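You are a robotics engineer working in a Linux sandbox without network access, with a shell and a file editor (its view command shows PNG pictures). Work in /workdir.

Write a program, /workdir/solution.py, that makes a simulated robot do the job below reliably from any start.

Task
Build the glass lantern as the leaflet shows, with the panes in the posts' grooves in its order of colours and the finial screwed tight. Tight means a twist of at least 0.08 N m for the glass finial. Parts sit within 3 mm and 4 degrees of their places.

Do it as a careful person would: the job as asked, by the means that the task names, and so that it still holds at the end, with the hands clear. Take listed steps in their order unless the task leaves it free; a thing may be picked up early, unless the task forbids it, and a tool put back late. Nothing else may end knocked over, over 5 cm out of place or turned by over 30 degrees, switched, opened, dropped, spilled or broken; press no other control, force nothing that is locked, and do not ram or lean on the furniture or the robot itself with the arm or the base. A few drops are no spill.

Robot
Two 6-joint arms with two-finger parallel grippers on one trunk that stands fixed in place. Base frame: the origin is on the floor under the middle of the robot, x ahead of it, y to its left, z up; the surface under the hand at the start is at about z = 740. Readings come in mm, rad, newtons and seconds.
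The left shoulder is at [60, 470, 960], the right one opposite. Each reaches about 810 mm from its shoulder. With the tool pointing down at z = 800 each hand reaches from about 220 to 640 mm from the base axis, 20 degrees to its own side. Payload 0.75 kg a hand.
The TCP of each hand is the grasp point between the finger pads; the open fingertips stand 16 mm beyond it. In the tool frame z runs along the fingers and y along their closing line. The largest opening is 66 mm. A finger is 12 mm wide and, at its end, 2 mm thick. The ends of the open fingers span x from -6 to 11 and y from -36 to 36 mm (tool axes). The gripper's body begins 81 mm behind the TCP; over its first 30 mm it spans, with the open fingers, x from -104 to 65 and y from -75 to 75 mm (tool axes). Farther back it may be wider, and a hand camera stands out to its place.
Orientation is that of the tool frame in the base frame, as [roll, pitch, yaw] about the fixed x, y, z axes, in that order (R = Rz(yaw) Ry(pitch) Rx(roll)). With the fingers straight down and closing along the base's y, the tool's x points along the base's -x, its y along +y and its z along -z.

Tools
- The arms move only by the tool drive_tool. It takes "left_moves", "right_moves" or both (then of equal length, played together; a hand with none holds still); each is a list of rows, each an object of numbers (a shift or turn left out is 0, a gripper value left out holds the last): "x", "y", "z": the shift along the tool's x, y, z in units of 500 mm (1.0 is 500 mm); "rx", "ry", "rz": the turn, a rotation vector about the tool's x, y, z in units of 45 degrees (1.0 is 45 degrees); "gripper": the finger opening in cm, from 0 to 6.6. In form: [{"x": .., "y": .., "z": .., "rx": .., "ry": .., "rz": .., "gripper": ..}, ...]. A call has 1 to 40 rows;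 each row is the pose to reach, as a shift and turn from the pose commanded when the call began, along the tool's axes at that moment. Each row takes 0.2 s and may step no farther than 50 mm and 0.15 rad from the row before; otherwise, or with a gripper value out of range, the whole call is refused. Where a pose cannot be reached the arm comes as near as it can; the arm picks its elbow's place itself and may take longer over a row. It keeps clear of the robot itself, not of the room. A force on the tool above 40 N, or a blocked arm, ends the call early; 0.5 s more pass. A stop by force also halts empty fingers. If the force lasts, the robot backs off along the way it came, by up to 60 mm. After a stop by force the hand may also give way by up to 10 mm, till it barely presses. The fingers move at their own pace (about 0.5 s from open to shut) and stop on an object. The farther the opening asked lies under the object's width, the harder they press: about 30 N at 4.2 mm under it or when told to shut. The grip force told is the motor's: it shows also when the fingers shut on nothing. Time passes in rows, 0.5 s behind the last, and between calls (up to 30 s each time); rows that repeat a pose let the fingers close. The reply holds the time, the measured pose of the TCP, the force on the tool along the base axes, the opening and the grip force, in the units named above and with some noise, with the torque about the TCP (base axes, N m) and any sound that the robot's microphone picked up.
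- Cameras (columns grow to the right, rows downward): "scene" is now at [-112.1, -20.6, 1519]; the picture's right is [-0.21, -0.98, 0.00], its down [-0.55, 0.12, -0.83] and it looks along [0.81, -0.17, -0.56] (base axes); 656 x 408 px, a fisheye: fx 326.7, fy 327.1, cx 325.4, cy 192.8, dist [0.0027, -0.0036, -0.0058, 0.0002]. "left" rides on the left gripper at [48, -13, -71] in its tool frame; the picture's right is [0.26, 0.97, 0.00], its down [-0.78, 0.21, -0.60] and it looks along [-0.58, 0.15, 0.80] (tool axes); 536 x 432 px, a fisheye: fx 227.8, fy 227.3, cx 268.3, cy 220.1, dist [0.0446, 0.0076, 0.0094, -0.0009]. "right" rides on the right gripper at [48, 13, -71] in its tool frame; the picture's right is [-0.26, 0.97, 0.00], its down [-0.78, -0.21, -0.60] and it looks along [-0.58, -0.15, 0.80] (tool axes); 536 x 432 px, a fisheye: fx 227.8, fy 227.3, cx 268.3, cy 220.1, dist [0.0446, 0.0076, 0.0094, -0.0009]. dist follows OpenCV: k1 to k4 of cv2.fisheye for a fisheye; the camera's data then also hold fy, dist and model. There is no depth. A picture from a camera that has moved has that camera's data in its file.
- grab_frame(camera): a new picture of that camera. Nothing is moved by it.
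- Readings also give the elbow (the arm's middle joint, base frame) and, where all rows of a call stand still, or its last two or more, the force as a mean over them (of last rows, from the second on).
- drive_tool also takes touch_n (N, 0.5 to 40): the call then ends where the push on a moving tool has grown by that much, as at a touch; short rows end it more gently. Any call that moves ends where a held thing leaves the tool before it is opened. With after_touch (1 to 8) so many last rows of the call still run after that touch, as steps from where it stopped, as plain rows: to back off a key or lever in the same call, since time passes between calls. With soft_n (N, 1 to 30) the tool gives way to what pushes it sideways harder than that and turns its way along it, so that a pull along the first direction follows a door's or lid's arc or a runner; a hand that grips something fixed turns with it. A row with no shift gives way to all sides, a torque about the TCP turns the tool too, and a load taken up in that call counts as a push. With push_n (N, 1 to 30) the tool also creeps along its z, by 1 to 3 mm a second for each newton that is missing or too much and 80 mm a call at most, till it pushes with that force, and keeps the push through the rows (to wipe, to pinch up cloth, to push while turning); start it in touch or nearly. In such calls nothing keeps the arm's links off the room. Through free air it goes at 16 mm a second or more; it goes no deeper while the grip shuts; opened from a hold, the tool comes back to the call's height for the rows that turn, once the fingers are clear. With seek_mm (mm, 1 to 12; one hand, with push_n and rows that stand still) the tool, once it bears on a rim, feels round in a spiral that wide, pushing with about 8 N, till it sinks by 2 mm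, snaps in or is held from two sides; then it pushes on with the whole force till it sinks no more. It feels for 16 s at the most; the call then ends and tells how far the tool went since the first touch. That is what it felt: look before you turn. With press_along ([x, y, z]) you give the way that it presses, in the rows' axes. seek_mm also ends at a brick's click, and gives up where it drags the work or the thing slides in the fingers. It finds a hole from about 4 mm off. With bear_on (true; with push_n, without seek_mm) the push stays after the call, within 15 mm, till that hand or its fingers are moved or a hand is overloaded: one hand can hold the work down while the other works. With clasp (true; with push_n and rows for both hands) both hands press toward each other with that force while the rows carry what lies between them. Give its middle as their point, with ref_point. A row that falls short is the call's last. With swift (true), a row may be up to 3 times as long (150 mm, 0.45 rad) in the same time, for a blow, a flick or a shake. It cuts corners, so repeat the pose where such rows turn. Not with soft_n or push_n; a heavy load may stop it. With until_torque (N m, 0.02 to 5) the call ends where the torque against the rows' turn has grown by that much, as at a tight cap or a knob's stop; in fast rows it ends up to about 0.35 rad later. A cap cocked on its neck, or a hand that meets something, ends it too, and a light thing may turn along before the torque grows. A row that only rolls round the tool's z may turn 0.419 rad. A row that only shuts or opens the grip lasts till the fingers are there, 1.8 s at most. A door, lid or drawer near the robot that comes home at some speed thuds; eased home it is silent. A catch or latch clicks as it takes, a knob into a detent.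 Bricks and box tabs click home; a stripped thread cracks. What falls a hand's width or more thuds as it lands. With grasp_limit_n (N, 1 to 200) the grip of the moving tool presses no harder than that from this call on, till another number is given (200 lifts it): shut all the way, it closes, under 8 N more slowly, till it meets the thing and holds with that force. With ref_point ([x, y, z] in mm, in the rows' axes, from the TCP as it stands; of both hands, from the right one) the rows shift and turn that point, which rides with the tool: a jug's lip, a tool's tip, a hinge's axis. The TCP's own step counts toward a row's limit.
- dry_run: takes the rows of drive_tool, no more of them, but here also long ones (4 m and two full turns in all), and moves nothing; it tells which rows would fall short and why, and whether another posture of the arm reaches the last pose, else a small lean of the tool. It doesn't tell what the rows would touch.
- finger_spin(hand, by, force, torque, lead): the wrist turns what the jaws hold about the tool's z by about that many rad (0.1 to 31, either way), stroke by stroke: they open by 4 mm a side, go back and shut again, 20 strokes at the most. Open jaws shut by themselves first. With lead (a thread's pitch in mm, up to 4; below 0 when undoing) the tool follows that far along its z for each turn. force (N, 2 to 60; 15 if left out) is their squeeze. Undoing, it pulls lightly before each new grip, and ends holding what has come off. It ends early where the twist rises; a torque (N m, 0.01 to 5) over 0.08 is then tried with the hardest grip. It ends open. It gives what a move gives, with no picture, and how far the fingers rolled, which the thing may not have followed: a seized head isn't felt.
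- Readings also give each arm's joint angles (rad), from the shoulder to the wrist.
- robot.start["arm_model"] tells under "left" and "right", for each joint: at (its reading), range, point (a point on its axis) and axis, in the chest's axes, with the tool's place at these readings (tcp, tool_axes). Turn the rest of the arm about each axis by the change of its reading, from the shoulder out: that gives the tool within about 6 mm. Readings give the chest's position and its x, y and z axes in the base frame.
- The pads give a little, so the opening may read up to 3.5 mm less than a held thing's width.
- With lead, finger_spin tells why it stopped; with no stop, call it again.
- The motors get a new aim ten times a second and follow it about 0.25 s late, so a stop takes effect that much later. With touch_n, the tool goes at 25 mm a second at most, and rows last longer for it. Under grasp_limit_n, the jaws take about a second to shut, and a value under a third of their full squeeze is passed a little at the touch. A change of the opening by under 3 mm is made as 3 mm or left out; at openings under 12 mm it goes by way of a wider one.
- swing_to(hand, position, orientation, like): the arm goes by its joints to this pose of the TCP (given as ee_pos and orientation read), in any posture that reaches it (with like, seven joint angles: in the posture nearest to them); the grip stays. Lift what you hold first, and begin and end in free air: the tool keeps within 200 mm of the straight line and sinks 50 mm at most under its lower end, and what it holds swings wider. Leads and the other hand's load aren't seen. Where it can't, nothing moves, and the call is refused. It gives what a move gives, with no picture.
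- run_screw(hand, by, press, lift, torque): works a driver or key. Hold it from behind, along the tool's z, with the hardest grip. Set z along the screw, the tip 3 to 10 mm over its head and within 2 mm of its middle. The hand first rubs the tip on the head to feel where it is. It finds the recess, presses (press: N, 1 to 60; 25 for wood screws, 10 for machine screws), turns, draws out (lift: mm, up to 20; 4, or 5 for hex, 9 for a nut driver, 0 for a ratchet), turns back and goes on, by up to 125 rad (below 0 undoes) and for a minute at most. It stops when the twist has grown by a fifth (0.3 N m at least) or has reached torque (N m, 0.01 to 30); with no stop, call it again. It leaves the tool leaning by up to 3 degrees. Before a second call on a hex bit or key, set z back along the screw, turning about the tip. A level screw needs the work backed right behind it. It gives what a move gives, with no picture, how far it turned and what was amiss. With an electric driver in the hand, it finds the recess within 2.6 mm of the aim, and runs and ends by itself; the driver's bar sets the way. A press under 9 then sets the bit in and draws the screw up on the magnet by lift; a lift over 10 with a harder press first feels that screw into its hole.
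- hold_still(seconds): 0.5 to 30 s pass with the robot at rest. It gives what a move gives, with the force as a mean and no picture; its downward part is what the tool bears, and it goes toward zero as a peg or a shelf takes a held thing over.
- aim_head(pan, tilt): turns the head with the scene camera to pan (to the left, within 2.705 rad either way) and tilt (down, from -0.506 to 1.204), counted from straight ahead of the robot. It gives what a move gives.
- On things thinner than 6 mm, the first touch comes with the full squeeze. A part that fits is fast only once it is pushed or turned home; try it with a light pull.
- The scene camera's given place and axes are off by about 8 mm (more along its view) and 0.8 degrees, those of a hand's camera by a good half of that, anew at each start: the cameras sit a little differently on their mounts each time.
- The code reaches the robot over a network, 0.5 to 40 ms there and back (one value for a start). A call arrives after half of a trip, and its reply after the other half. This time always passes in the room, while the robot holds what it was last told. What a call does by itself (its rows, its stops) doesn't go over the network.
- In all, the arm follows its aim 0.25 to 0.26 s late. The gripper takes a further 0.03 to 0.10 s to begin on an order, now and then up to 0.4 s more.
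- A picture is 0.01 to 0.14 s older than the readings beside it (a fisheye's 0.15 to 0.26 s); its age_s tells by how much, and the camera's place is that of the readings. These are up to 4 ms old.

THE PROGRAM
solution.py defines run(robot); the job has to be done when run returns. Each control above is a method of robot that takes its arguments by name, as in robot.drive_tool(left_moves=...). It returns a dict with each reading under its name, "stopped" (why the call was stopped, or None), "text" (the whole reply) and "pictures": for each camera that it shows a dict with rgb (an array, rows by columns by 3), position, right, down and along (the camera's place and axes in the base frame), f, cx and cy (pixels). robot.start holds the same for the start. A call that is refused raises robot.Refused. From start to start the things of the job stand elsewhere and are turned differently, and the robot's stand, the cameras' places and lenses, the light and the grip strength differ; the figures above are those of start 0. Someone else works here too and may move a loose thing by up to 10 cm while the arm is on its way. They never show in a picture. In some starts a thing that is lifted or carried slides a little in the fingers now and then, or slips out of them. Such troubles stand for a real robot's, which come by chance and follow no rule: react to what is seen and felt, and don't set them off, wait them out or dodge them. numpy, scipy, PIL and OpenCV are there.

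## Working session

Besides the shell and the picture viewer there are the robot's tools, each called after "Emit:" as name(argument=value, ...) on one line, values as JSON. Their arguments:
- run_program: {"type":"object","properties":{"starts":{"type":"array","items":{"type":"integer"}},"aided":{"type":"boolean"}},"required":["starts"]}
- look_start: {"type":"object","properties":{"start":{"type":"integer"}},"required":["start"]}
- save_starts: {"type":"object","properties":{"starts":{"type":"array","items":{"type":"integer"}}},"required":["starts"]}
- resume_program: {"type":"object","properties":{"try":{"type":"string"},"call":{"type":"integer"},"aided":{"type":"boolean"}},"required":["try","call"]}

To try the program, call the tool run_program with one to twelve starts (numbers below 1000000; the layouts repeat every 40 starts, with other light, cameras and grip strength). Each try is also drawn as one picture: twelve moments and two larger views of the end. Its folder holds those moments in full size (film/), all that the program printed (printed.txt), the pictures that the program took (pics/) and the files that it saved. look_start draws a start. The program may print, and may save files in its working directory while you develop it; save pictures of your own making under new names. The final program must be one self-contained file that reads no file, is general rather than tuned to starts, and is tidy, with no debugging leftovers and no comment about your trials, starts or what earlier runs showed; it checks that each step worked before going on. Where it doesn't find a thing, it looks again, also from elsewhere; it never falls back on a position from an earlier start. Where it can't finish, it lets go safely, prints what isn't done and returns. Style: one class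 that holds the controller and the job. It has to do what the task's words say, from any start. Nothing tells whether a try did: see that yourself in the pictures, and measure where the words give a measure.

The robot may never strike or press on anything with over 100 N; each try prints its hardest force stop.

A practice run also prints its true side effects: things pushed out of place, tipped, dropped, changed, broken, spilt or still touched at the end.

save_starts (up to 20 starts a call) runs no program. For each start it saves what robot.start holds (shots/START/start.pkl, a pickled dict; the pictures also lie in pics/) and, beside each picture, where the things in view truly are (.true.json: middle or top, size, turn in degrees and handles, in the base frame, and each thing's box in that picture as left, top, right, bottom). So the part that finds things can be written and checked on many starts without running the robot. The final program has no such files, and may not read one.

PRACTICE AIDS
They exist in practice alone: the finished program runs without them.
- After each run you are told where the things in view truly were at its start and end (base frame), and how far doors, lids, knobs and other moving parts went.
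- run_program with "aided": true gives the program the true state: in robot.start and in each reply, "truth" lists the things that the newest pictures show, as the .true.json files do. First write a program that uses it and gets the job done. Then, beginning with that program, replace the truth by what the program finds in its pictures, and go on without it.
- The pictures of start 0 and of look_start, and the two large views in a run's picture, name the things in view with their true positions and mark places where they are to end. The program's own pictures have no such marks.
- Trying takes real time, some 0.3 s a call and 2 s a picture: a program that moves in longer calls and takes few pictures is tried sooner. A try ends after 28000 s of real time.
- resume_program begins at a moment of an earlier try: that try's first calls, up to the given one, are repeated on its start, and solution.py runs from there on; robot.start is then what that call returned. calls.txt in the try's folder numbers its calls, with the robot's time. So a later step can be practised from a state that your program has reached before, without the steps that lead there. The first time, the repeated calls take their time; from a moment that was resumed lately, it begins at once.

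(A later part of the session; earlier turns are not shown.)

View /workdir/tmp/m.png

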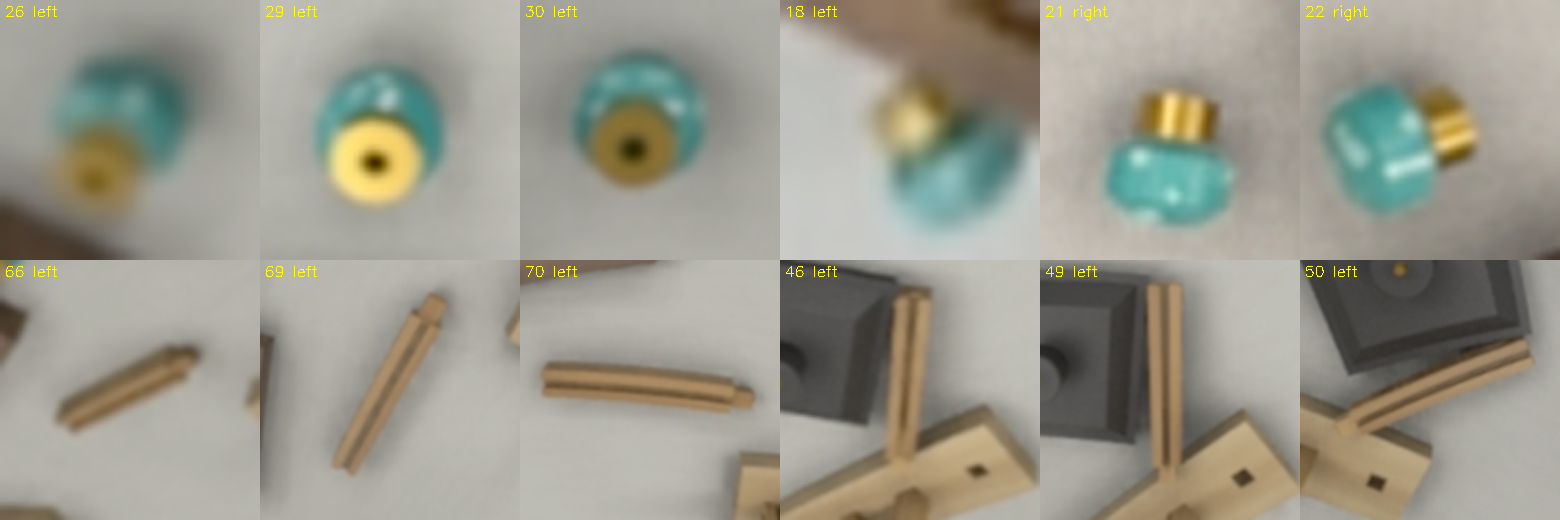

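```bash
cd /workdir; wc -l src/*; cat dev/mk.sh; cat src/a_head.py src/b_state.py
```

```text
  355 src/a_head.py
  156 src/b_state.py
  305 src/c_vision.py
  168 src/d_move.py
  242 src/e_plan.py
  120 src/f_find.py
  316 src/g_handle.py
   51 src/h_job.py
 1713 total
#!/bin/bash
cd /workdir; cat src/[a-z]_*.py dev/dbg.py $1 > solution.py; python -m py_compile solution.py && wc -l solution.py
"""Builds the glass lantern: tea light, four posts, four panes, roof and finial.

The arms are soft and read some degrees off, so one Kalman filter holds the pose of every
part together with the errors of joints and cameras.  It is fed by fitting edge models of
the parts to the pictures.  The last millimetre of each fit is found by touch.
Units: mm, rad, N.  Poses are 4x4 matrices; a part's origin is the middle of its foot.
"""
from collections import Counter
from contextlib import contextmanager
from functools import cache
from itertools import permutations, product
from types import SimpleNamespace

import cv2
import numpy as np
from scipy.spatial import ConvexHull
from scipy.spatial.transform import Rotation

SIDE = {"left": 1, "right": -1}
TOOLS = [f"{hand} tool" for hand in SIDE]
TABLE = 740.0
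QUARTER = np.pi / 2

# The arms: link lengths, joint limits with a reserve, how far each joint sags and sticks, and N mm per rad.
SHOULDER, UPPER_ARM, FOREARM, HAND = (60.0, 470.0, 960.0), (59.5, 0.0, 300.0), 300.0, 199.8
JOINT_LOW = np.array([-2.0, -1.5, 0.38, -2.7, 0.18, -2.95])
JOINT_HIGH = np.array([2.4, 1.2, 2.9, 2.7, 2.15, 2.95])
SAG = np.array([0.0, 0.020, 0.009, 0.0, 0.0, 0.0])
STICK = np.array([0.0045, 0.012, 0.006, 0.0015, 0.0015, 0.0035])
STIFFNESS = np.array([80e3, 230e3, 170e3, 85e3, 100e3, 25e3])
OPEN = 66.0
PAD = (2.5, 0.0, 8.0)

# Edges of one finger that its own camera sees (tool axes, y from the pad).
FINGER_EDGES = np.array([
    [[6.1, 0.17, 16.86], [-0.35, 0.04, 16.58]], [[-3.08, 0.41, 13.1], [-24.94, 6.37, -48.7]],
    [[8.22, 3.3, 14.78], [17.74, 22.78, -31.64]], [[9.08, 6.48, -40.32], [6.63, 4.29, -25.24]],
    [[11.2, 6.74, -44.32], [17.4, 7.38, -50.85]], [[14.31, 7.75, -55.22], [6.66, 7.72, -55.23]]])

# The parts.
PLINTH_HEIGHT, SOCKET, TENON, POST_LENGTH = 24.0, 43.0, 14.0, 129.0
PANE_WIDTH, PANE_HEIGHT, SKIRT, BOSS, STUD = 77.0, 113.0, 8.0, 43.0, 8.0
# The finial: its height on the roof when home, the thread's length, the twist to reach (N m), half a wrist stroke.
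FINIAL_HOME, THREAD, TWIST, STROKE = 45.5, 6.5, 0.15, 2.8
POSTS = [f"post {i}" for i in range(4)]
PANES = [f"pane {i}" for i in range(4)]
LARGE, SMALL = ("plinth", "roof", "pane stand", "post stand"), ("tea light", "finial")
LOOSE = ("roof", "tea light", "finial")
# Places on the table that are kept free, and for what.
PLACES = {"site": "plinth", "stand's home": "pane stand", "stand's goal": "pane stand"}
# The leaflet: colours round the lantern, anticlockwise from above, and the order of fitting.
AROUND = ("teal", "yellow", "red", "blue")
FITTING = ("blue", "red", "yellow", "teal")

# Colours against the table's white, as logs: brightness, red / green, green / blue; mean and spread.
COLOURS = {
    "walnut": ((-0.85, 0.27, 0.24), (0.25, 0.08, 0.10)),
    "oak": ((-0.60, 0.23, 0.40), (0.35, 0.09, 0.14)),
    "pine": ((-0.35, 0.17, 0.30), (0.25, 0.07, 0.10)),
    "slate": ((-1.15, 0.00, -0.02), (0.30, 0.07, 0.08)),
    "ivory": ((0.08, 0.04, 0.08), (0.10, 0.04, 0.05)),
    "flame": ((-0.35, 0.22, 0.70), (0.35, 0.15, 0.40)),
    "yellow": ((-0.50, 0.21, 0.85), (0.35, 0.12, 0.25)),
    "red": ((-1.15, 0.90, 0.42), (0.40, 0.35, 0.25)),
    "blue": ((-0.75, -0.22, -0.55), (0.40, 0.20, 0.30)),
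    "teal": ((-0.55, -0.70, 0.03), (0.45, 0.35, 0.13)),
}


class Setback(Exception):
    """A step did not work."""


def frame(p=(0, 0, 0), turn=(0, 0, 0)):
    """Pose from a position and a rotation vector; both may be stacked."""
    p, turn = np.broadcast_arrays(np.asarray(p, float), np.asarray(turn, float))
    m = np.zeros(p.shape[:-1] + (4, 4))
    m[..., :3, :3], m[..., :3, 3], m[..., 3, 3] = Rotation.from_rotvec(turn.copy()).as_matrix(), p, 1
    return m


def upright(x=0.0, y=0.0, z=0.0, yaw=0.0):
    """Level pose from a position and a heading, or a stack of them."""
    x, y, z, yaw = np.broadcast_arrays(x, y, z, yaw)
    return frame(np.stack([x, y, z], -1), yaw[..., None] * np.array([0.0, 0.0, 1.0]))


def twist(v):
    return frame(v[..., :3], v[..., 3:])


def untwist(m):
    return np.r_[m[:3, 3], Rotation.from_matrix(m[:3, :3]).as_rotvec()]


def inv(m):
    return np.linalg.inv(m)


def carry(m, points):
    return points @ np.swapaxes(m[..., :3, :3], -1, -2) + m[..., None, :3, 3]


def adjoint(m):
    out = np.zeros((6, 6))
    out[:3, :3] = out[3:, 3:] = m[:3, :3]
    out[:3, 3:] = np.cross(m[:3, 3], m[:3, :3].T).T
    return out


def spin(axis, angle):
    """Rotation matrix about x, y or z (0, 1, 2)."""
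    i, j, m = (axis + 1) % 3, (axis + 2) % 3, np.eye(3)
    m[i, i] = m[j, j] = np.cos(angle)
    m[j, i], m[i, j] = np.sin(angle), -np.sin(angle)
    return m


def heading(m):
    return np.arctan2(m[1, 0], m[0, 0])


def wrap(angle, period=2 * np.pi):
    return (angle + period / 2) % period - period / 2


def forward(hand, q):
    """Tool pose, and a point on and the direction of each joint's axis."""
    s, r, p = -SIDE[hand], np.eye(3), np.multiply(SHOULDER, (1, SIDE[hand], 1))
    links = ((2, s, (0, 0, 0)), (1, 1, UPPER_ARM), (1, 1, (0, 0, FOREARM)),
             (2, s, (0, 0, 0)), (1, 1, (0, 0, 0)), (2, s, (0, 0, HAND)))
    points, axes, tool = [], [], np.eye(4)
    for angle, (axis, sign, link) in zip(q, links):
        points.append(p)
        axes.append(sign * r[:, axis])
        r = r @ spin(axis, sign * angle)
        p = p + r @ link
    tool[:3, :3], tool[:3, 3] = r, p
    return tool, np.array(points), np.array(axes)


def inverse(hand, tool):
    """Joint angles (elbow up) for a tool pose, or for a stack of them; out of reach the arm is stretched."""
    s, upper, bend = -SIDE[hand], np.hypot(UPPER_ARM[0], UPPER_ARM[2]), np.arctan2(UPPER_ARM[0], UPPER_ARM[2])
    x, y, z = (tool[..., :3, 3] - HAND * tool[..., :3, 2] - np.multiply(SHOULDER, (1, SIDE[hand], 1))).T
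    elbow = np.arccos(np.clip((x * x + y * y + z * z - upper ** 2 - FOREARM ** 2) / (2 * upper * FOREARM), -1, 1))
    waist = np.arctan2(y, x)
    lift = np.arctan2(np.hypot(x, y), z) - np.arctan2(FOREARM * np.sin(elbow), upper + FOREARM * np.cos(elbow))
    a, b, c = (tool[..., i, :3].T for i in range(3))
    a, b = np.cos(waist) * a + np.sin(waist) * b, np.cos(waist) * b - np.sin(waist) * a
    a, c = np.cos(lift + elbow) * a - np.sin(lift + elbow) * c, np.sin(lift + elbow) * a + np.cos(lift + elbow) * c
    return np.array([s * waist, lift - bend, elbow + bend, s * np.arctan2(b[2], a[2]),
                     np.arccos(np.clip(c[2], -1, 1)), s * np.arctan2(c[1], -c[0])]).T


def mount(hand):
    """Where a hand's camera is meant to sit on the tool."""
    s, m = SIDE[hand], frame((48, -13 * SIDE[hand], -70.5))
    axes = [[0.2555 * s, -0.7755, -0.578], [0.967, 0.2055 * s, 0.153 * s], [0.0, -0.5975, 0.802]]
    m[:3, :3] = Rotation.from_matrix(axes).as_matrix()
    return m


def square(hx, hy, z, x=0.0, y=0.0):
    return np.array([(x + hx, y + hy, z), (x - hx, y + hy, z), (x - hx, y - hy, z), (x + hx, y - hy, z)], float)


def circle(r, z):
    a = np.arange(32) * np.pi / 16
    return np.c_[r * np.cos(a), r * np.sin(a), np.full(32, z)]


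def grid(*axes):
    return np.array(list(product(*axes)), float)


def rim(corners):
    """The edges round a polygon."""
    return np.stack([corners, np.roll(corners, 1, 0)], 1)


def walls(low, high):
    """The edges of a block between two polygons."""
    return np.r_[rim(low), rim(high), np.stack([low, high], 1)]


def solid(*corners):
    """Convex body: its corners, and its faces as rows (normal, offset)."""
    corners = np.concatenate(corners)
    hull = ConvexHull(corners)
    return SimpleNamespace(corners=corners[hull.vertices], faces=np.unique(hull.equations.round(4), axis=0))


def placed(body, m):
    normals = body.faces[:, :3] @ m[:3, :3].T
    return SimpleNamespace(corners=carry(m, body.corners), faces=np.c_[normals, body.faces[:, 3] - normals @ m[:3, 3]])


def along(edges, weights, count):
    """Points spread over edges in proportion to their weights, and the edges' directions there."""
    ends = np.cumsum(weights)
    at = (np.arange(count) + 0.5) * ends[-1] / count
    i = np.searchsorted(ends, at)
    run = edges[i, 1] - edges[i, 0]
    return edges[i, 1] - run * ((ends[i] - at) / weights[i])[:, None], run / np.linalg.norm(run, axis=1)[:, None]


def shape(edges, solids, paint, outlines=(), period=2 * np.pi):
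    """A part's model.  Paint maps colours to points in the part; outlines are its round bodies."""
    edges = np.concatenate(edges)
    lengths = np.linalg.norm(edges[:, 1] - edges[:, 0], axis=1)
    cloud = np.concatenate([along(edges, lengths, int(lengths.sum() / 6))[0]] + [s.corners for s in solids])
    return SimpleNamespace(edges=edges, solids=solids, paint=paint, outlines=outlines, period=period, cloud=cloud,
                           half=np.abs(cloud[:, :2]).max(0))


def block(hx, hy, height, paint):
    low, high = square(hx, hy, 0), square(hx, hy, height)
    return shape([walls(low, high)], [solid(low, high)], paint, period=np.pi)


def make_shapes():
    h = PLINTH_HEIGHT
    low, high = square(64, 64, 0), square(64, 64, h)
    sockets = [rim(square(5.9, 5.9, h, x, y)) for x, y, _ in square(SOCKET, SOCKET, 0)]
    ring = [rim(circle(22.4, h + 6)), rim(circle(19.9, h + 6))]
    spots = grid((-54, -27, 0, 27, 54), (-54, -27, 0, 27, 54), (h,))
    plinth = shape([walls(low, high)] + ring + sockets, [solid(low, high)], {"walnut": spots}, period=QUARTER)

    w, g, e = 9.0, 2.7, 4.1
    section = np.array([(w, w), (g, w), (g, e), (-g, e), (-g, w), (-w, w), (-w, -w), (w, -w), (w, -g), (e, -g), (e, g), (w, g)])
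    foot, top = (np.c_[section, np.full(12, z)] for z in (TENON, POST_LENGTH))
    post = shape([rim(top), rim(square(w, w, TENON)), np.stack([foot, top], 1)[[0, 1, 4, 5, 6, 7, 8, 11]]],
                 [solid(square(w, w, TENON), square(w, w, POST_LENGTH)), solid(square(5, 5, 0), square(5, 5, TENON))],
                 {"oak": grid((-7, 7), (-7, 7), (50, 90, 127))})

    hem, low, high = square(55.4, 55.4, 0), square(58, 58, SKIRT), square(58, 58, 11)
    flat, boss = square(39.7, 39.7, 23.6), solid(circle(15.9, 23.6), circle(15.9, BOSS))
    roof = shape([rim(hem), walls(low, high), rim(flat), rim(circle(15.9, BOSS))],
                 [solid(hem, hem + (0, 0, SKIRT)), solid(low, high), solid(square(52, 52, 11), flat), boss,
                  solid(square(2, 2, BOSS), square(2, 2, BOSS + STUD))],
                 {"slate": grid((-51, -25, 25, 51), (-51, -25, 25, 51), (9,))}, [boss], QUARTER)

    body = solid(circle(19.2, 0), circle(19.2, 18.2))
    light = shape([rim(circle(19.2, 18.2))], [body, solid(square(3, 3, 18), square(2, 2, 38))],
                  {"ivory": circle(14, 18)[::4], "flame": grid((0,), (0,), (24, 27, 30, 33))}, [body], 0)

    knob = solid(circle(9, 9), circle(14, 12.7), circle(14, 22), circle(10, 26), circle(4, 28))
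    finial = shape([rim(circle(8.9, 0)), rim(circle(14, 22))], [knob, solid(circle(8.9, 0), circle(8.9, 9))],
                   {"teal": np.r_[circle(9, 20)[::4], [(0, 0, 23)]]}, [knob], 0)

    return {"plinth": plinth, "post": post, "roof": roof, "tea light": light, "finial": finial,
            "pane": block(PANE_WIDTH / 2, 2, PANE_HEIGHT, {"glass": grid((-28, 0, 28), (0,), (60, 100))}),
            "post stand": block(110, 35, 22, {"pine": grid((-100, -55, 0, 55, 100), (-26, 26), (22,))}),
            "pane stand": block(108, 60, 26, {"pine": grid((-100, 0, 100), (-53, 0, 53), (26,))})}


@cache
def finger_solids(opening):
    out = []
    for s in (1, -1):
        blade = np.array([(-2, 0, 17), (7.6, 0, 17), (-2, 2.4, 17), (7.6, 2.4, 17), (-26, 6.5, -53), (11, 6.5, -44),
                          (-26, 26, -40), (19, 25, -36), (19, 7, -53)])
        for corners in (blade, grid((-27, 21), (7, 42), (-38, -81))):
            out.append(solid((corners + (0, opening / 2, 0)) * (1, s, 1)))
    return out


@cache
def gripper_solids(hand, opening):
    rail, bracket = solid(grid((-35, 35), (-75, 75), (-81, -125))), solid(grid((-104, 40), (-30, 30), (-81, -150)))
    camera = solid(carry(mount(hand), grid((-14, 14), (-14, 14), (-22, 4))))
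    return finger_solids(opening) + [rail, bracket, camera]


def leaning(tilt):
    """The tool pointing down and this much toward +x, with its camera on the low side."""
    return frame(turn=np.multiply.outer(np.pi - np.asarray(tilt), (0, 1, 0)))


def grasps(height, width, headings, tilts, best, shifts=0, pad=PAD):
    """Ways to take a part at this height, with a shift from its middle for each tilt: tool poses in its frame, and costs."""
    turn, tilt = grid(np.arange(headings) * 2 * np.pi / headings, tilts).T
    poses = upright(z=height, yaw=turn) @ upright(np.resize(shifts, len(tilt))) @ leaning(tilt) @ inv(frame(pad))
    return SimpleNamespace(poses=poses, cost=0.6 * np.square(tilt - best), width=width,
                           opening=min(width + 20, OPEN) if width else OPEN)


def worth(ease, options):
    """How good grasps are that leave the joints this much ease; -1 if out of reach."""
    return np.where(ease > 0.03, np.minimum(ease, 3 * ease - 0.3) - options.cost, -1)


def loss(score):
    return np.square(0.55 - score)


def held_at(options, places):
    """The same grasps about each of several places in a part."""
    return SimpleNamespace(poses=(places[:, None] @ options.poses).reshape(-1, 4, 4), cost=np.tile(options.cost, len(places)),
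                           width=options.width, opening=options.opening)


def make_grasps():
    tilts = np.array([0, 0.15, 0.3, 0.45, 0.6, 0.68, 0.75, 0.83, 0.9])
    return {"plinth": grasps(PLINTH_HEIGHT + 4, 45, 12, tilts, 0.1, pad=(4, 0, 14)),
            "tea light": grasps(16, 38, 24, tilts, 0.1, pad=(3, 0, 10)),
            "post": grasps(POST_LENGTH - 21, 18, 4, tilts, 0.2),
            "pane": grasps(PANE_HEIGHT - 17, 4, 2, tilts[:8], 0.15, np.maximum(50 * tilts[:8] - 27, 0)),
            "roof": grasps(36, 32, 12, tilts, 0.1),
            "finial": grasps(18, 28, 24, tilts, 0.0, pad=(2, 0, 11)),
            "screwing": grasps(17, 28, 24, (0,), 0.0, pad=(0, 0, 8)),
            "pulling": grasps(55, 4, 1, tilts[3:7], 0.5, -22),
            "pushing": grasps(13, 0, 1, tilts[2:7], 0.4, -5, pad=(-2, 0, 17))}


# Where the parts belong, in the plinth's frame.
QUARTERS = upright(yaw=np.arange(4) * QUARTER)
POST_SEATS = QUARTERS @ upright(-SOCKET, -SOCKET, PLINTH_HEIGHT - TENON)
PANE_SEATS = (QUARTERS[:, None] @ upright(0, -SOCKET, PLINTH_HEIGHT) @ QUARTERS[::2]).reshape(8, 4, 4)
ROOF_SEATS = QUARTERS @ upright(z=PLINTH_HEIGHT - TENON + POST_LENGTH - SKIRT)
LIGHT_SEATS = upright(z=PLINTH_HEIGHT, yaw=np.arange(12) * np.pi / 6)
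FINIAL_SEATS = LIGHT_SEATS @ upright(z=ROOF_SEATS[0, 2, 3] + FINIAL_HOME - PLINTH_HEIGHT)
# Close fits: their depth, the part's half diagonal, and how it is worked in.
FITS = {"post": SimpleNamespace(depth=TENON, radius=7.3, tilt=0.24, off=-3, on=1, push=1.6, caught=1.5),
        "tea light": SimpleNamespace(depth=6, radius=19.2, tilt=0.1, off=-3, on=1, push=1.6, caught=1.2),
        "roof": SimpleNamespace(depth=SKIRT, radius=76, tilt=0.05, off=5, on=-4, push=0, caught=0)}
SEATS = {"roof": ROOF_SEATS, "tea light": LIGHT_SEATS, "finial": FINIAL_SEATS}


def project(view, points):
    """Fisheye picture coordinates of points in the camera's axes."""
    r = np.hypot(points[..., 0], points[..., 1]) + 1e-9
    t = np.arctan2(r, points[..., 2])
    k, t2 = view.dist, t * t
    d = t * (1 + t2 * (k[0] + t2 * (k[1] + t2 * (k[2] + t2 * k[3])))) / r
    return points[..., :2] * d[..., None] * view.focal + view.centre


def pixels(view, uv):
    """Row and column of each picture point, held within the picture."""
    uv = np.clip(uv + 0.5, 0, np.array(view.open.shape[::-1]) - 1).astype(int)
    return uv[..., 1], uv[..., 0]


def hidden(eye, points, solids, grown):
    """Which points lie behind or in one of the solids, each grown by that much."""
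    out, rays = np.zeros(len(points), bool), points - eye
    for body in solids:
        slope = rays @ body.faces[:, :3].T + 1e-12
        t = (grown - body.faces[:, 3] - body.faces[:, :3] @ eye) / slope
        out |= np.where(slope < 0, t, 0).max(1).clip(0) < np.where(slope > 0, t, 1).min(1).clip(None, 1)
    return out


class LanternBuilder:
    """The controller and the job."""

    def __init__(self, robot):
        self.robot, self.reading = robot, robot.start
        self.random = np.random.default_rng(0)
        self.shapes, self.grasps = make_shapes(), make_grasps()
        self.nodes, self.cov = {}, np.zeros((0, 0))
        self.joints, self.aim, self.opening, self.casts = {}, {}, {}, {}
        self.doubtful, self.seated, self.held, self.last_view = set(), set(), None, None
        self.front, self.turn, self.moves = None, 0, Counter()
        self.add("head", None, np.eye(4), (0, 0, 0, 0, 0, 0))
        self.add("scene", "head", np.eye(4), (6, 6, 10, 0.012, 0.012, 0.012))
        for hand in SIDE:
            self.add(f"{hand} shoulder", None, np.eye(4), (4, 4, 3, 0.001, 0.001, 0))
            self.add(f"{hand} arm", f"{hand} shoulder", np.eye(4), (0.02, 0.015, 0.015, 0.05, 0.03, 0.03))
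            self.nodes[f"{hand} arm"].offset = np.zeros(6)
            self.add(f"{hand} tool", f"{hand} arm", np.eye(4), (0, 0, 0, 0, 0, 0))
            self.add(hand, f"{hand} tool", mount(hand), (3, 3, 5, 0.006, 0.006, 0.006))
        self.take(robot.start)

    # ------------------------------------------------------------------ what is known

    def add(self, name, parent, pose, sigma, kind=None):
        """Enters a frame, whose pose is relative to its parent, with six uncertainties."""
        slot = slice(len(self.cov), len(self.cov) + 6)
        self.cov = np.pad(self.cov, (0, 6))
        self.nodes[name] = SimpleNamespace(parent=parent, pose=pose, slot=slot, offset=None, colour=None,
                                           shape=self.shapes.get(kind), grasps=self.grasps.get(kind), found=False, visited=[])
        self.loosen(name, sigma)

    def loosen(self, name, sigma):
        slot = self.nodes[name].slot
        self.cov[slot, slot] += np.diag(np.square(sigma) + 1e-12)

    def reset(self, name, parent, pose, sigma):
        """Forgets what was known about a frame."""
        node = self.nodes[name]
        node.parent, node.pose = parent, pose
        self.cov[node.slot], self.cov[:, node.slot] = 0, 0
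        self.loosen(name, sigma)

    def pose(self, name):
        if name is None:
            return np.eye(4)
        return self.pose(self.nodes[name].parent) @ self.nodes[name].pose

    def between(self, base, name):
        return inv(self.pose(base)) @ self.pose(name)

    def sensitivity(self, base, name):
        """How the errors in the filter move a frame, in its own axes, against another."""
        out = np.zeros((6, len(self.cov)))
        for link, sign in ((name, 1), (base, -1)):
            while link is not None:
                node = self.nodes[link]
                if node.offset is None:
                    out[:, node.slot] += sign * adjoint(self.pose(link))
                else:
                    hand = link.split()[0]
                    _, points, axes = forward(hand, self.joints[hand] + node.offset)
                    out[:, node.slot] += sign * adjoint(self.pose(node.parent)) @ np.c_[np.cross(points, axes), axes].T
                link = node.parent
        return adjoint(inv(self.pose(name))) @ out

    def doubt(self, base, name):
        g = self.sensitivity(base, name)
        return g @ self.cov @ g.T

    def observe(self, base, name, pose, sigma):
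        """Takes in that one frame has this pose in another."""
        shift = untwist(inv(self.between(base, name)) @ pose)
        self.correct(self.sensitivity(base, name), shift, np.diag(np.square(sigma)))

    def correct(self, g, shift, noise):
        """The filter's update for a measured shift, to which the errors contribute by g."""
        gain = self.cov @ g.T @ np.linalg.inv(g @ self.cov @ g.T + noise)
        change, keep = gain @ shift, np.eye(len(self.cov)) - gain @ g
        self.cov = keep @ self.cov @ keep.T + gain @ noise @ gain.T
        for node in self.nodes.values():
            if node.offset is None:
                node.pose = node.pose @ twist(change[node.slot])
            else:
                node.offset += change[node.slot]
        self.place_arms()

    def attach(self, name, parent):
        """Lets a part ride with another frame from now on."""
        node, step = self.nodes[name], np.eye(len(self.cov))
        step[node.slot] = self.sensitivity(parent, name)
        node.pose, node.parent = self.between(parent, name), parent
        self.cov = step @ self.cov @ step.T

    def slacken(self, name, play):
        """Allows for a part having slid by about so much.  In a hand it stays midway between the pads, and square to them."""
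        node = self.nodes[name]
        self.loosen(name, np.multiply(play, (1, 1, 1, 0.012, 0.012, 0.012)))
        if node.parent in TOOLS:
            closing, middle = node.pose[1, :3], carry(inv(node.pose), np.array([PAD])) * (0, 0, 1)
            face = np.cross((0, 0, 1), closing.round())
            slopes = np.array([np.r_[closing, np.cross(middle[0], closing)], np.r_[0, 0, 0, np.cross(face, closing)]])
            self.correct(slopes @ self.sensitivity(node.parent, name), [-carry(node.pose, middle)[0, 1], -face @ closing],
                         np.diag(np.square((0.3, 0.009 if name in POSTS + PANES else 1e3))))

    def family(self, name):
        """A part and all that stand in it."""
        return [name] + [m for n, node in self.nodes.items() if node.parent == name for m in self.family(n)]

    @contextmanager
    def imagine(self, name, pose):
        """Lets a part be elsewhere for the length of a thought."""
        node = self.nodes[name]
        kept, node.pose = node.pose, pose
        try:
            yield
        finally:
            node.pose = kept

    def parts(self, without=()):
        return [n for n, node in self.nodes.items() if node.found and n not in without]

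    def place_arms(self):
        for hand in SIDE:
            node = self.nodes[f"{hand} arm"]
            node.pose = forward(hand, self.joints[hand] + node.offset)[0]

    def take(self, reply):
        """Takes in the robot's readings.  An arm that has moved has new play in its joints."""
        self.reading = reply
        for hand in SIDE:
            tool = frame(reply[f"{hand}_ee_pos"], Rotation.from_euler("xyz", reply[f"{hand}_orientation"]).as_rotvec())
            q = inverse(hand, tool)
            travel = np.abs(q - self.joints.get(hand, q + 1)).max()
            self.joints[hand], self.opening[hand] = q, reply[f"{hand}_grip_width"]
            if travel > 0.003:
                self.reset(f"{hand} tool", f"{hand} arm", np.eye(4), (0.5, 0.5, 0.5, 0.002, 0.002, 0.002))
                self.loosen(f"{hand} arm", np.full(6, 0.0007 * min(1.0, travel) ** 0.5))
        self.place_arms()
        return reply

    def solids(self, names):
        return [placed(body, self.pose(n)) for n in names for body in self.nodes[n].shape.solids]

    def robot_solids(self, camera):
        """What of the robot can block a camera's sight."""
        out = []
        for hand in SIDE:
            tool = self.pose(f"{hand} tool")
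            out += [placed(body, tool) for body in finger_solids(self.opening[hand])]
            if hand != camera:
                out += [placed(body, tool) for body in gripper_solids(hand, OPEN)[-3:]]
                _, points, _ = forward(hand, self.joints[hand])
                cube, spine = grid((-45, 45), (-45, 45), (-45, 45)), [*points[1:4], tool[:3, 3] - 130 * tool[:3, 2]]
                out += [solid(a + cube, b + cube) for a, b in zip(spine, spine[1:])]
        return out
```

```bash
cd /workdir; cat src/c_vision.py
```

```text
    # ------------------------------------------------------------------ seeing

    def picture(self, camera):
        """A new picture, with maps of its colours and of the distance to edges of eight directions."""
        data = self.robot.grab_frame(camera=camera)["pictures"][camera]
        if camera == "scene":
            axes = Rotation.from_matrix(np.c_[data["right"], data["down"], data["along"]])
            self.nodes["head"].pose = frame(data["position"], axes.as_rotvec())
        rgb = cv2.GaussianBlur(np.asarray(data["rgb"], np.float32), (0, 0), 0.6)
        view = SimpleNamespace(camera=camera, dist=data["dist"], focal=np.array([data["f"], data["fy"]]),
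                               centre=np.array([data["cx"], data["cy"]]), pose=self.pose(camera),
                               rgb=rgb, robot=self.robot_solids(camera))
        rows, columns = np.mgrid[:rgb.shape[0], :rgb.shape[1]]
        view.open = np.hypot(columns - data["cx"], rows - data["cy"]) < 1.13 * data["f"]
        view.open[:4], view.open[-4:], view.open[:, :4], view.open[:, -4:] = False, False, False, False

        dx, dy = (cv2.Sobel(100 * np.log(rgb + 30), cv2.CV_32F, *d) for d in ((1, 0), (0, 1)))
        edge = cv2.Canny(dx.astype(np.int16), dy.astype(np.int16), 20, 36, L2gradient=True) > 0
        normal = 0.5 * np.arctan2(2 * (dx * dy).sum(2), (dx * dx - dy * dy).sum(2))
        view.gaps = np.stack([cv2.distanceTransform(
            np.uint8(~(edge & (np.abs(wrap(normal - i * np.pi / 8, np.pi)) < 0.4))), cv2.DIST_L2, 3) for i in range(8)])

        if camera not in self.casts:
            top = grid(np.arange(270, 650, 10), np.arange(-450, 451, 10), (TABLE,))
            at = pixels(view, project(view, carry(inv(view.pose), top)))
            tones = rgb[at][view.open[at]]
            self.casts[camera] = np.median(tones[tones[:, 2] >= np.median(tones[:, 2])], axis=0)
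        even = rgb / self.casts[camera]
        plain = rgb[view.open & (even.max(2) < 1.15 * even.min(2))]
        white = np.median(plain[plain[:, 1] > 0.6 * np.percentile(plain[:, 1], 95)], axis=0)
        logs = np.log((rgb + 4) / white)
        tint = np.dstack([logs.mean(2), logs[..., 0] - logs[..., 1], logs[..., 1] - logs[..., 2]])
        view.colours = {name: 1 / (1 + (np.square((tint - mean) / spread).sum(2) / 4) ** 2)
                        for name, (mean, spread) in COLOURS.items()}
        view.colours["glass"] = np.max([view.colours[c] for c in AROUND], axis=0)
        return view

    def marks(self, view, names, pose, spacing=3.0):
        """Edge points and coloured points of the parts that show if the first has this pose in the camera."""
        eye, back = inv(pose)[:3, 3], inv(self.pose(names[0]))
        edges, paint = [], {}
        for name in names:
            node, m = self.nodes[name], back @ self.pose(name)
            edges.append(carry(m, node.shape.edges))
            for body in node.shape.outlines:
                corners = carry(m, body.corners)
                order = cv2.convexHull(np.float32(project(view, carry(pose, corners))), returnPoints=False)[:, 0]
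                edges.append(rim(corners[order]))
            for colour, points in node.shape.paint.items():
                paint.setdefault(node.colour or colour, []).append(carry(m, points))
        edges = np.concatenate(edges)
        cuts = edges[:, :1] + np.linspace(0, 1, 5)[:, None] * (edges[:, 1:] - edges[:, :1])
        edges = np.stack([cuts[:, :-1], cuts[:, 1:]], 2).reshape(-1, 2, 3)
        ends = project(view, carry(pose, edges))
        lengths = np.linalg.norm(ends[:, 1] - ends[:, 0], axis=1) + 1e-6
        points, runs = along(edges, lengths, int(np.clip(lengths.sum() / spacing, 30, 600)))

        own = [placed(body, back) for body in self.solids(names)]
        to_part = inv(view.pose @ pose)
        others = [placed(body, to_part) for body in self.solids(self.parts(names))]
        robot = [placed(body, to_part) for body in view.robot]

        def shows(p):
            inside = view.open[pixels(view, project(view, carry(pose, p)))]
            return inside & ~hidden(eye, p, others, -0.3) & ~hidden(eye, p, robot, 1.5)

        facing = ~hidden(eye, points, own, -0.3)
        keep = facing & shows(points)
        paint = {colour: np.concatenate(p) for colour, p in paint.items()}
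        return SimpleNamespace(points=points[keep], runs=runs[keep], share=keep.sum() / max(facing.sum(), 1),
                               paint={colour: p[shows(p)] for colour, p in paint.items()})

    def rate(self, view, marks, poses, slack, usable=None):
        """How well each of many poses fits, from 0 to 1, by edges within some pixels and by colour."""
        usable = view.open if usable is None else usable
        hits = count = 0
        for colour, points in marks.paint.items():
            at = pixels(view, project(view, carry(poses, points)))
            hits, count = hits + (view.colours[colour][at] * usable[at]).sum(1), count + usable[at].sum(1)
        by_colour = (hits + 0.15) / (count + 0.5)
        if slack is None:
            return by_colour, count
        step = slice(None, None, 1 + len(marks.points) // 160)
        uv = project(view, carry(poses, marks.points[step]))
        run = project(view, carry(poses, (marks.points + marks.runs)[step])) - uv
        way = np.rint(np.arctan2(run[..., 1], run[..., 0]) * 8 / np.pi + 4).astype(int) % 8
        at = pixels(view, uv)
        by_edges = (usable[at] / (1 + np.square(view.gaps[(way,) + at] / slack))).sum(1) / (usable[at].sum(1) + 2)
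        return 0.65 * by_edges + 0.35 * by_colour, count

    def anneal(self, rate, guesses, spread, slack):
        """Improves a crowd of guesses with ever finer steps; gives them back, the best first."""
        while True:
            scores = rate(guesses, max(slack, 1.2))
            order = np.argsort(-scores)
            if slack < 1.2:
                return guesses[order], scores[order]
            slack, spread, best = slack * 0.55, spread * 0.55, guesses[order[:50]]
            steps = self.random.normal(size=(500, guesses.shape[1])) @ spread.T
            guesses = np.r_[best, np.tile(best, (10, 1)) + steps]

    def edge_offsets(self, view, uv, normals, reach):
        """Pixels along each normal to the nearest clear edge, and that edge's strength."""
        steps = np.arange(-reach - 1.5, reach + 1.51, 0.5)
        profile = 0
        for aside in (-1, 0, 1):
            at = np.float32((uv + aside * normals[:, ::-1] * (-1, 1))[:, None] + steps[:, None] * normals[:, None])
            profile = profile + cv2.remap(view.rgb, at[..., 0], at[..., 1], cv2.INTER_CUBIC) / 3
        profile = 100 * profile / (profile.mean(1, keepdims=True) + 30)
        slope, steps = np.linalg.norm(profile[:, 3:] - profile[:, :-3], axis=2) / 1.5, steps[1:-2] + 0.25
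        peaks = np.where((slope[:, 1:-1] >= slope[:, :-2]) & (slope[:, 1:-1] > slope[:, 2:]), slope[:, 1:-1], 0)
        i, k = (np.sqrt(peaks) * np.exp(-np.square(steps[1:-1] / reach))).argmax(1), np.arange(len(uv))
        a, b, c = slope[k, i], slope[k, i + 1], slope[k, i + 2]
        return steps[i + 1] + np.clip(0.25 * (a - c) / np.minimum(a - 2 * b + c, -1e-6), -0.5, 0.5), peaks[k, i]

    def refine(self, view, marks, prior, doubt, shift):
        """Draws a pose (as a shift from the prior) onto the edges; also gives what the edges tell about it."""
        stiffness = np.linalg.inv(doubt)
        for reach in (3.0, 2.0, 1.5, 1.5):
            pose = prior @ twist(shift)
            uv = project(view, carry(pose, marks.points))
            run = project(view, carry(pose, marks.points + 0.1 * marks.runs)) - uv
            normals = run[:, ::-1] * (-1, 1) / (np.linalg.norm(run, axis=1)[:, None] + 1e-9)
            nudges = np.array([0.01, 0.01, 0.01, 1e-4, 1e-4, 1e-4])
            moved = project(view, carry(pose @ twist(np.diag(nudges)), marks.points)) - uv
            slopes = ((moved * normals).sum(2) / nudges[:, None]).T
            offsets, strength = self.edge_offsets(view, uv, normals, reach)
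            trust, step = np.clip((strength - 2.5) / 5, 0, 1), np.zeros(6)
            for _ in range(3):
                weights = trust / (1 + np.square((offsets - slopes @ step) / (0.45 * reach))) ** 2 / 0.8
                told = slopes.T @ (slopes * weights[:, None])
                step = np.linalg.solve(told + stiffness, slopes.T @ (weights * offsets) - stiffness @ shift)
            shift = shift + step
        return shift, told, np.mean((strength > 3) * np.exp(-np.square(offsets - slopes @ step)))

    def fit(self, view, marks, prior, doubt):
        """The best pose near the prior, or None if too little of the part is in sight."""
        if len(marks.points) < 12:
            return None
        spread = np.linalg.cholesky(doubt)
        stiffness = np.linalg.inv(doubt)
        uv = project(view, carry(np.r_[prior @ twist(spread.T), [prior]], marks.points))
        blur = np.sqrt(np.square(uv[:6] - uv[6]).sum((0, 2)).mean())

        def rate(shifts, slack):
            return self.rate(view, marks, prior @ twist(shifts), slack)[0] - 0.004 * (shifts @ stiffness * shifts).sum(1)

        def settle(start):
            shift, told, quality = self.refine(view, marks, prior, doubt, start)
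            colour, count = self.rate(view, marks, (prior @ twist(shift))[None], None)
            colour, surprise = colour[0] if np.any(count) else 0.5, shift @ stiffness @ shift
            return SimpleNamespace(shift=shift, told=told, quality=quality, colour=colour, surprise=surprise,
                                   score=quality + 0.3 * colour - 0.004 * surprise)

        best = settle(np.zeros(6))
        if blur > 1.0:
            guesses = 1.3 * self.random.normal(size=(int(min(150 * blur, 2000)), 6)) @ spread.T
            starts = list(self.anneal(rate, guesses, 0.8 * spread, 0.5 * blur)[0][[0, 10]])
            lengthwise = best.shift + np.outer(np.linspace(-3, 3, 90), np.eye(6)[2] * np.sqrt(doubt[2, 2]))
            starts.append(lengthwise[rate(lengthwise, 2.0).argmax()])
            best = max([best] + [settle(start) for start in starts], key=lambda f: f.score)
        return best

    def believe(self, view, name, prior, doubt, fit, floor):
        """Puts a fit into the filter, which trusts it no better than the floor (mm)."""
        told = fit.told + 1e-3 * np.linalg.inv(doubt)
        noise = np.linalg.inv(told)
        measured = fit.shift + noise @ np.linalg.solve(doubt, fit.shift)
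        g = self.sensitivity(view.camera, name)
        self.correct(g, measured, noise + np.diag(np.square([floor] * 3 + [floor / 100] * 3)))
        view.pose = self.pose(view.camera)

    def match(self, view, names, floor=0.1, jumped=False):
        """Measures parts as one body.  True if seen, False if missing, None if out of sight."""
        node = self.nodes[names[0]]
        prior, doubt = self.between(view.camera, names[0]), self.doubt(view.camera, names[0])
        marks = self.marks(view, names, prior)
        fit = self.fit(view, marks, prior, doubt) if marks.share > 0.25 or len(marks.points) > 50 else None
        if fit is None:
            return None
        if not jumped and (fit.quality < 0.55 or node.parent in TOOLS):
            jump = self.jump(names[0])
            other = self.fit(view, marks, prior, doubt + jump)
            if other.score > fit.score + 0.04 and other.quality > 0.5:
                self.note("jump", names[0], other.shift, fit.score, other.score)
                node.pose = node.pose @ twist(jump @ np.linalg.solve(doubt + jump, other.shift))
                self.cov[node.slot, node.slot] += jump
                return self.match(view, names, floor, True)
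        seen = fit.quality > 0.45 and fit.quality + fit.colour > 0.8 and fit.surprise < 60
        self.report(view, names[0], marks, fit, seen)
        if seen:
            self.believe(view, names[0], prior, doubt, fit, floor)
        return seen

    def jump(self, name):
        """How far a part may have gone unnoticed: slid between the fingers, been pushed, or rocked in its seat."""
        node = self.nodes[name]
        if node.parent in TOOLS:
            spread = adjoint(inv(node.pose) @ frame(PAD)) * (3, 0.3, 7, 0.01, 0.08, 0.01)
        elif node.parent is None:
            spread = np.diag((6, 6, 0, 0, 0, 0.06 * bool(node.shape.period)))
        else:
            spread = np.diag((1, 1, 2, 0.04, 0.04, 0.04))
        return spread @ spread.T

    def look(self, camera, *wanted):
        """Takes a picture and measures the large things in it, then the wanted parts.  Tells what was seen."""
        view = self.picture(camera)
        if camera in SIDE and self.doubt(camera, f"{camera} tool")[:3, :3].trace() > 9:
            self.match_fingers(view)
        large = [n for n in LARGE if self.nodes[n].found and self.nodes[n].parent is None]
        if large and self.doubt(camera, large[0])[3:5, 3:5].trace() > 0.01 ** 2:
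            self.match(view, [m for n in large for m in self.family(n)], 2.0)
        view.seen = {}
        for name in large:
            whole = name.endswith("stand")
            view.seen[name] = self.match(view, self.family(name) if whole else [name], 1.0 if whole else 0.1)
        for name in wanted:
            if name not in view.seen:
                view.seen[name] = self.match(view, [name])
        return view

    def report(self, *a):
        pass

    def match_fingers(self, view):
        """Measures how the camera sits on its hand, by the fingers in its picture."""
        tool, edges = f"{view.camera} tool", FINGER_EDGES + (0, self.opening[view.camera] / 2, 0)
        edges = np.r_[edges, edges * (1, -1, 1)]
        points, runs = along(edges, np.linalg.norm(edges[:, 1] - edges[:, 0], axis=1), 200)
        marks = SimpleNamespace(points=points, runs=runs, paint={}, share=1)
        prior, doubt = self.between(view.camera, tool), self.doubt(view.camera, tool)
        fit = self.fit(view, marks, prior, doubt)
        self.report(view, tool, marks, fit, fit.quality > 0.4)
        if fit.quality > 0.4:
            self.believe(view, tool, prior, doubt, fit, 0.4)

    def search(self, name, views):
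        """The likeliest pose of a part on the table by several pictures at once, and its likeness there."""
        node, names = self.nodes[name], self.family(name)
        back, paint, edges = inv(self.pose(name)), {}, []
        for n in names:
            edges.append(carry(back @ self.pose(n), self.nodes[n].shape.edges))
            for colour, points in self.nodes[n].shape.paint.items():
                paint.setdefault(self.nodes[n].colour or colour, []).append(carry(back @ self.pose(n), points))
        edges = np.concatenate(edges)
        points, runs = along(edges, np.linalg.norm(edges[:, 1] - edges[:, 0], axis=1), 150 if node.shape.period else 24)
        marks = SimpleNamespace(points=points, runs=runs, paint={c: np.concatenate(p) for c, p in paint.items()})
        total = sum(len(p) for p in marks.paint.values())

        masks = []
        for view in views:
            covered = np.uint8(~view.open)
            for body in self.solids(self.parts(names)) + view.robot:
                corners = carry(inv(view.pose), np.maximum(body.corners, (-np.inf, -np.inf, TABLE + 18)))
                pairs = corners[:, None] + np.linspace(0, 1, 4)[:, None, None, None] * (corners - corners[:, None])
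                ahead = pairs[pairs[..., 2] > 5]
                if len(ahead):
                    cv2.fillConvexPoly(covered, cv2.convexHull(np.int32(project(view, ahead))), 1)
            masks.append(cv2.dilate(covered, np.ones((3, 3), np.uint8)) == 0)

        def rate(guesses, slack):
            poses = frame(guesses * (1, 1, 0) + (0, 0, TABLE), guesses * (0, 0, 1))
            rated = [self.rate(v, marks, inv(v.pose) @ poses, slack, m) for v, m in zip(views, masks)]
            return sum(s * n for s, n in rated) / (sum(n for _, n in rated) + 0.3 * total)

        step, period = (10, node.shape.period) if node.shape.period else (4, 0.1)
        guesses = grid(np.arange(180, 760, step), np.arange(-520, 580, step),
                       heading(self.pose(name)) + np.arange(-period / 2, period / 2, 0.2))
        scores = np.concatenate([rate(part, None) for part in np.array_split(guesses, 1 + len(guesses) // 4000)])
        guesses, finds = guesses[np.argsort(-scores)], []
        for _ in range(1 if node.shape.period else 4):
            x, y, yaw = self.anneal(rate, guesses[:800], np.diag([step, step, 0.15]), 4.0)[0][0]
            finds.append(upright(x, y, TABLE, yaw))
            guesses = guesses[np.hypot(guesses[:, 0] - x, guesses[:, 1] - y) > 35]
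        likeness = [self.likeness(name, views, pose) for pose in finds]
        self.report_search(name, finds, likeness)
        return finds[np.argmax(likeness)], max(likeness)

    def likeness(self, name, views, pose):
        """How well edges and colours show the part in this pose, from 0 to 2, over the pictures that have it in sight."""
        doubt, marks = np.diag(np.square((4, 4, 1, 0.004, 0.004, 0.02))), []
        with self.imagine(name, pose):
            for view in views:
                prior = inv(view.pose) @ pose
                shown = self.marks(view, self.family(name), prior)
                if shown.share > 0.4 and (fit := self.fit(view, shown, prior, doubt)):
                    marks.append(fit.quality + fit.colour)
        return sum(marks) / (len(marks) + 0.05)

    def report_search(self, *a):
        pass

    def enter_parts(self):
        """The parts of the kit, and how posts and panes stand in their stands."""
        for name in ("plinth", "roof", "post stand", "pane stand", "tea light", "finial"):
            self.add(name, None, np.eye(4), np.zeros(6), name)
        for name, x in zip(POSTS, (-82.5, -27.5, 27.5, 82.5)):
            self.add(name, "post stand", upright(x, 0, 8), (0.7, 0.7, 0.2, 0.012, 0.012, 0.03), "post")
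            self.nodes[name].notches = np.zeros(4)
        for name, (x, y, _) in zip(PANES, square(55.5, 39, 0)):
            self.add(name, "pane stand", upright(x, y, 6), (1.5, 1.0, 0.2, 0.03, 0.003, 0.015), "pane")
        for name, kind in PLACES.items():
            self.add(name, None, np.eye(4), np.zeros(6), kind)
```

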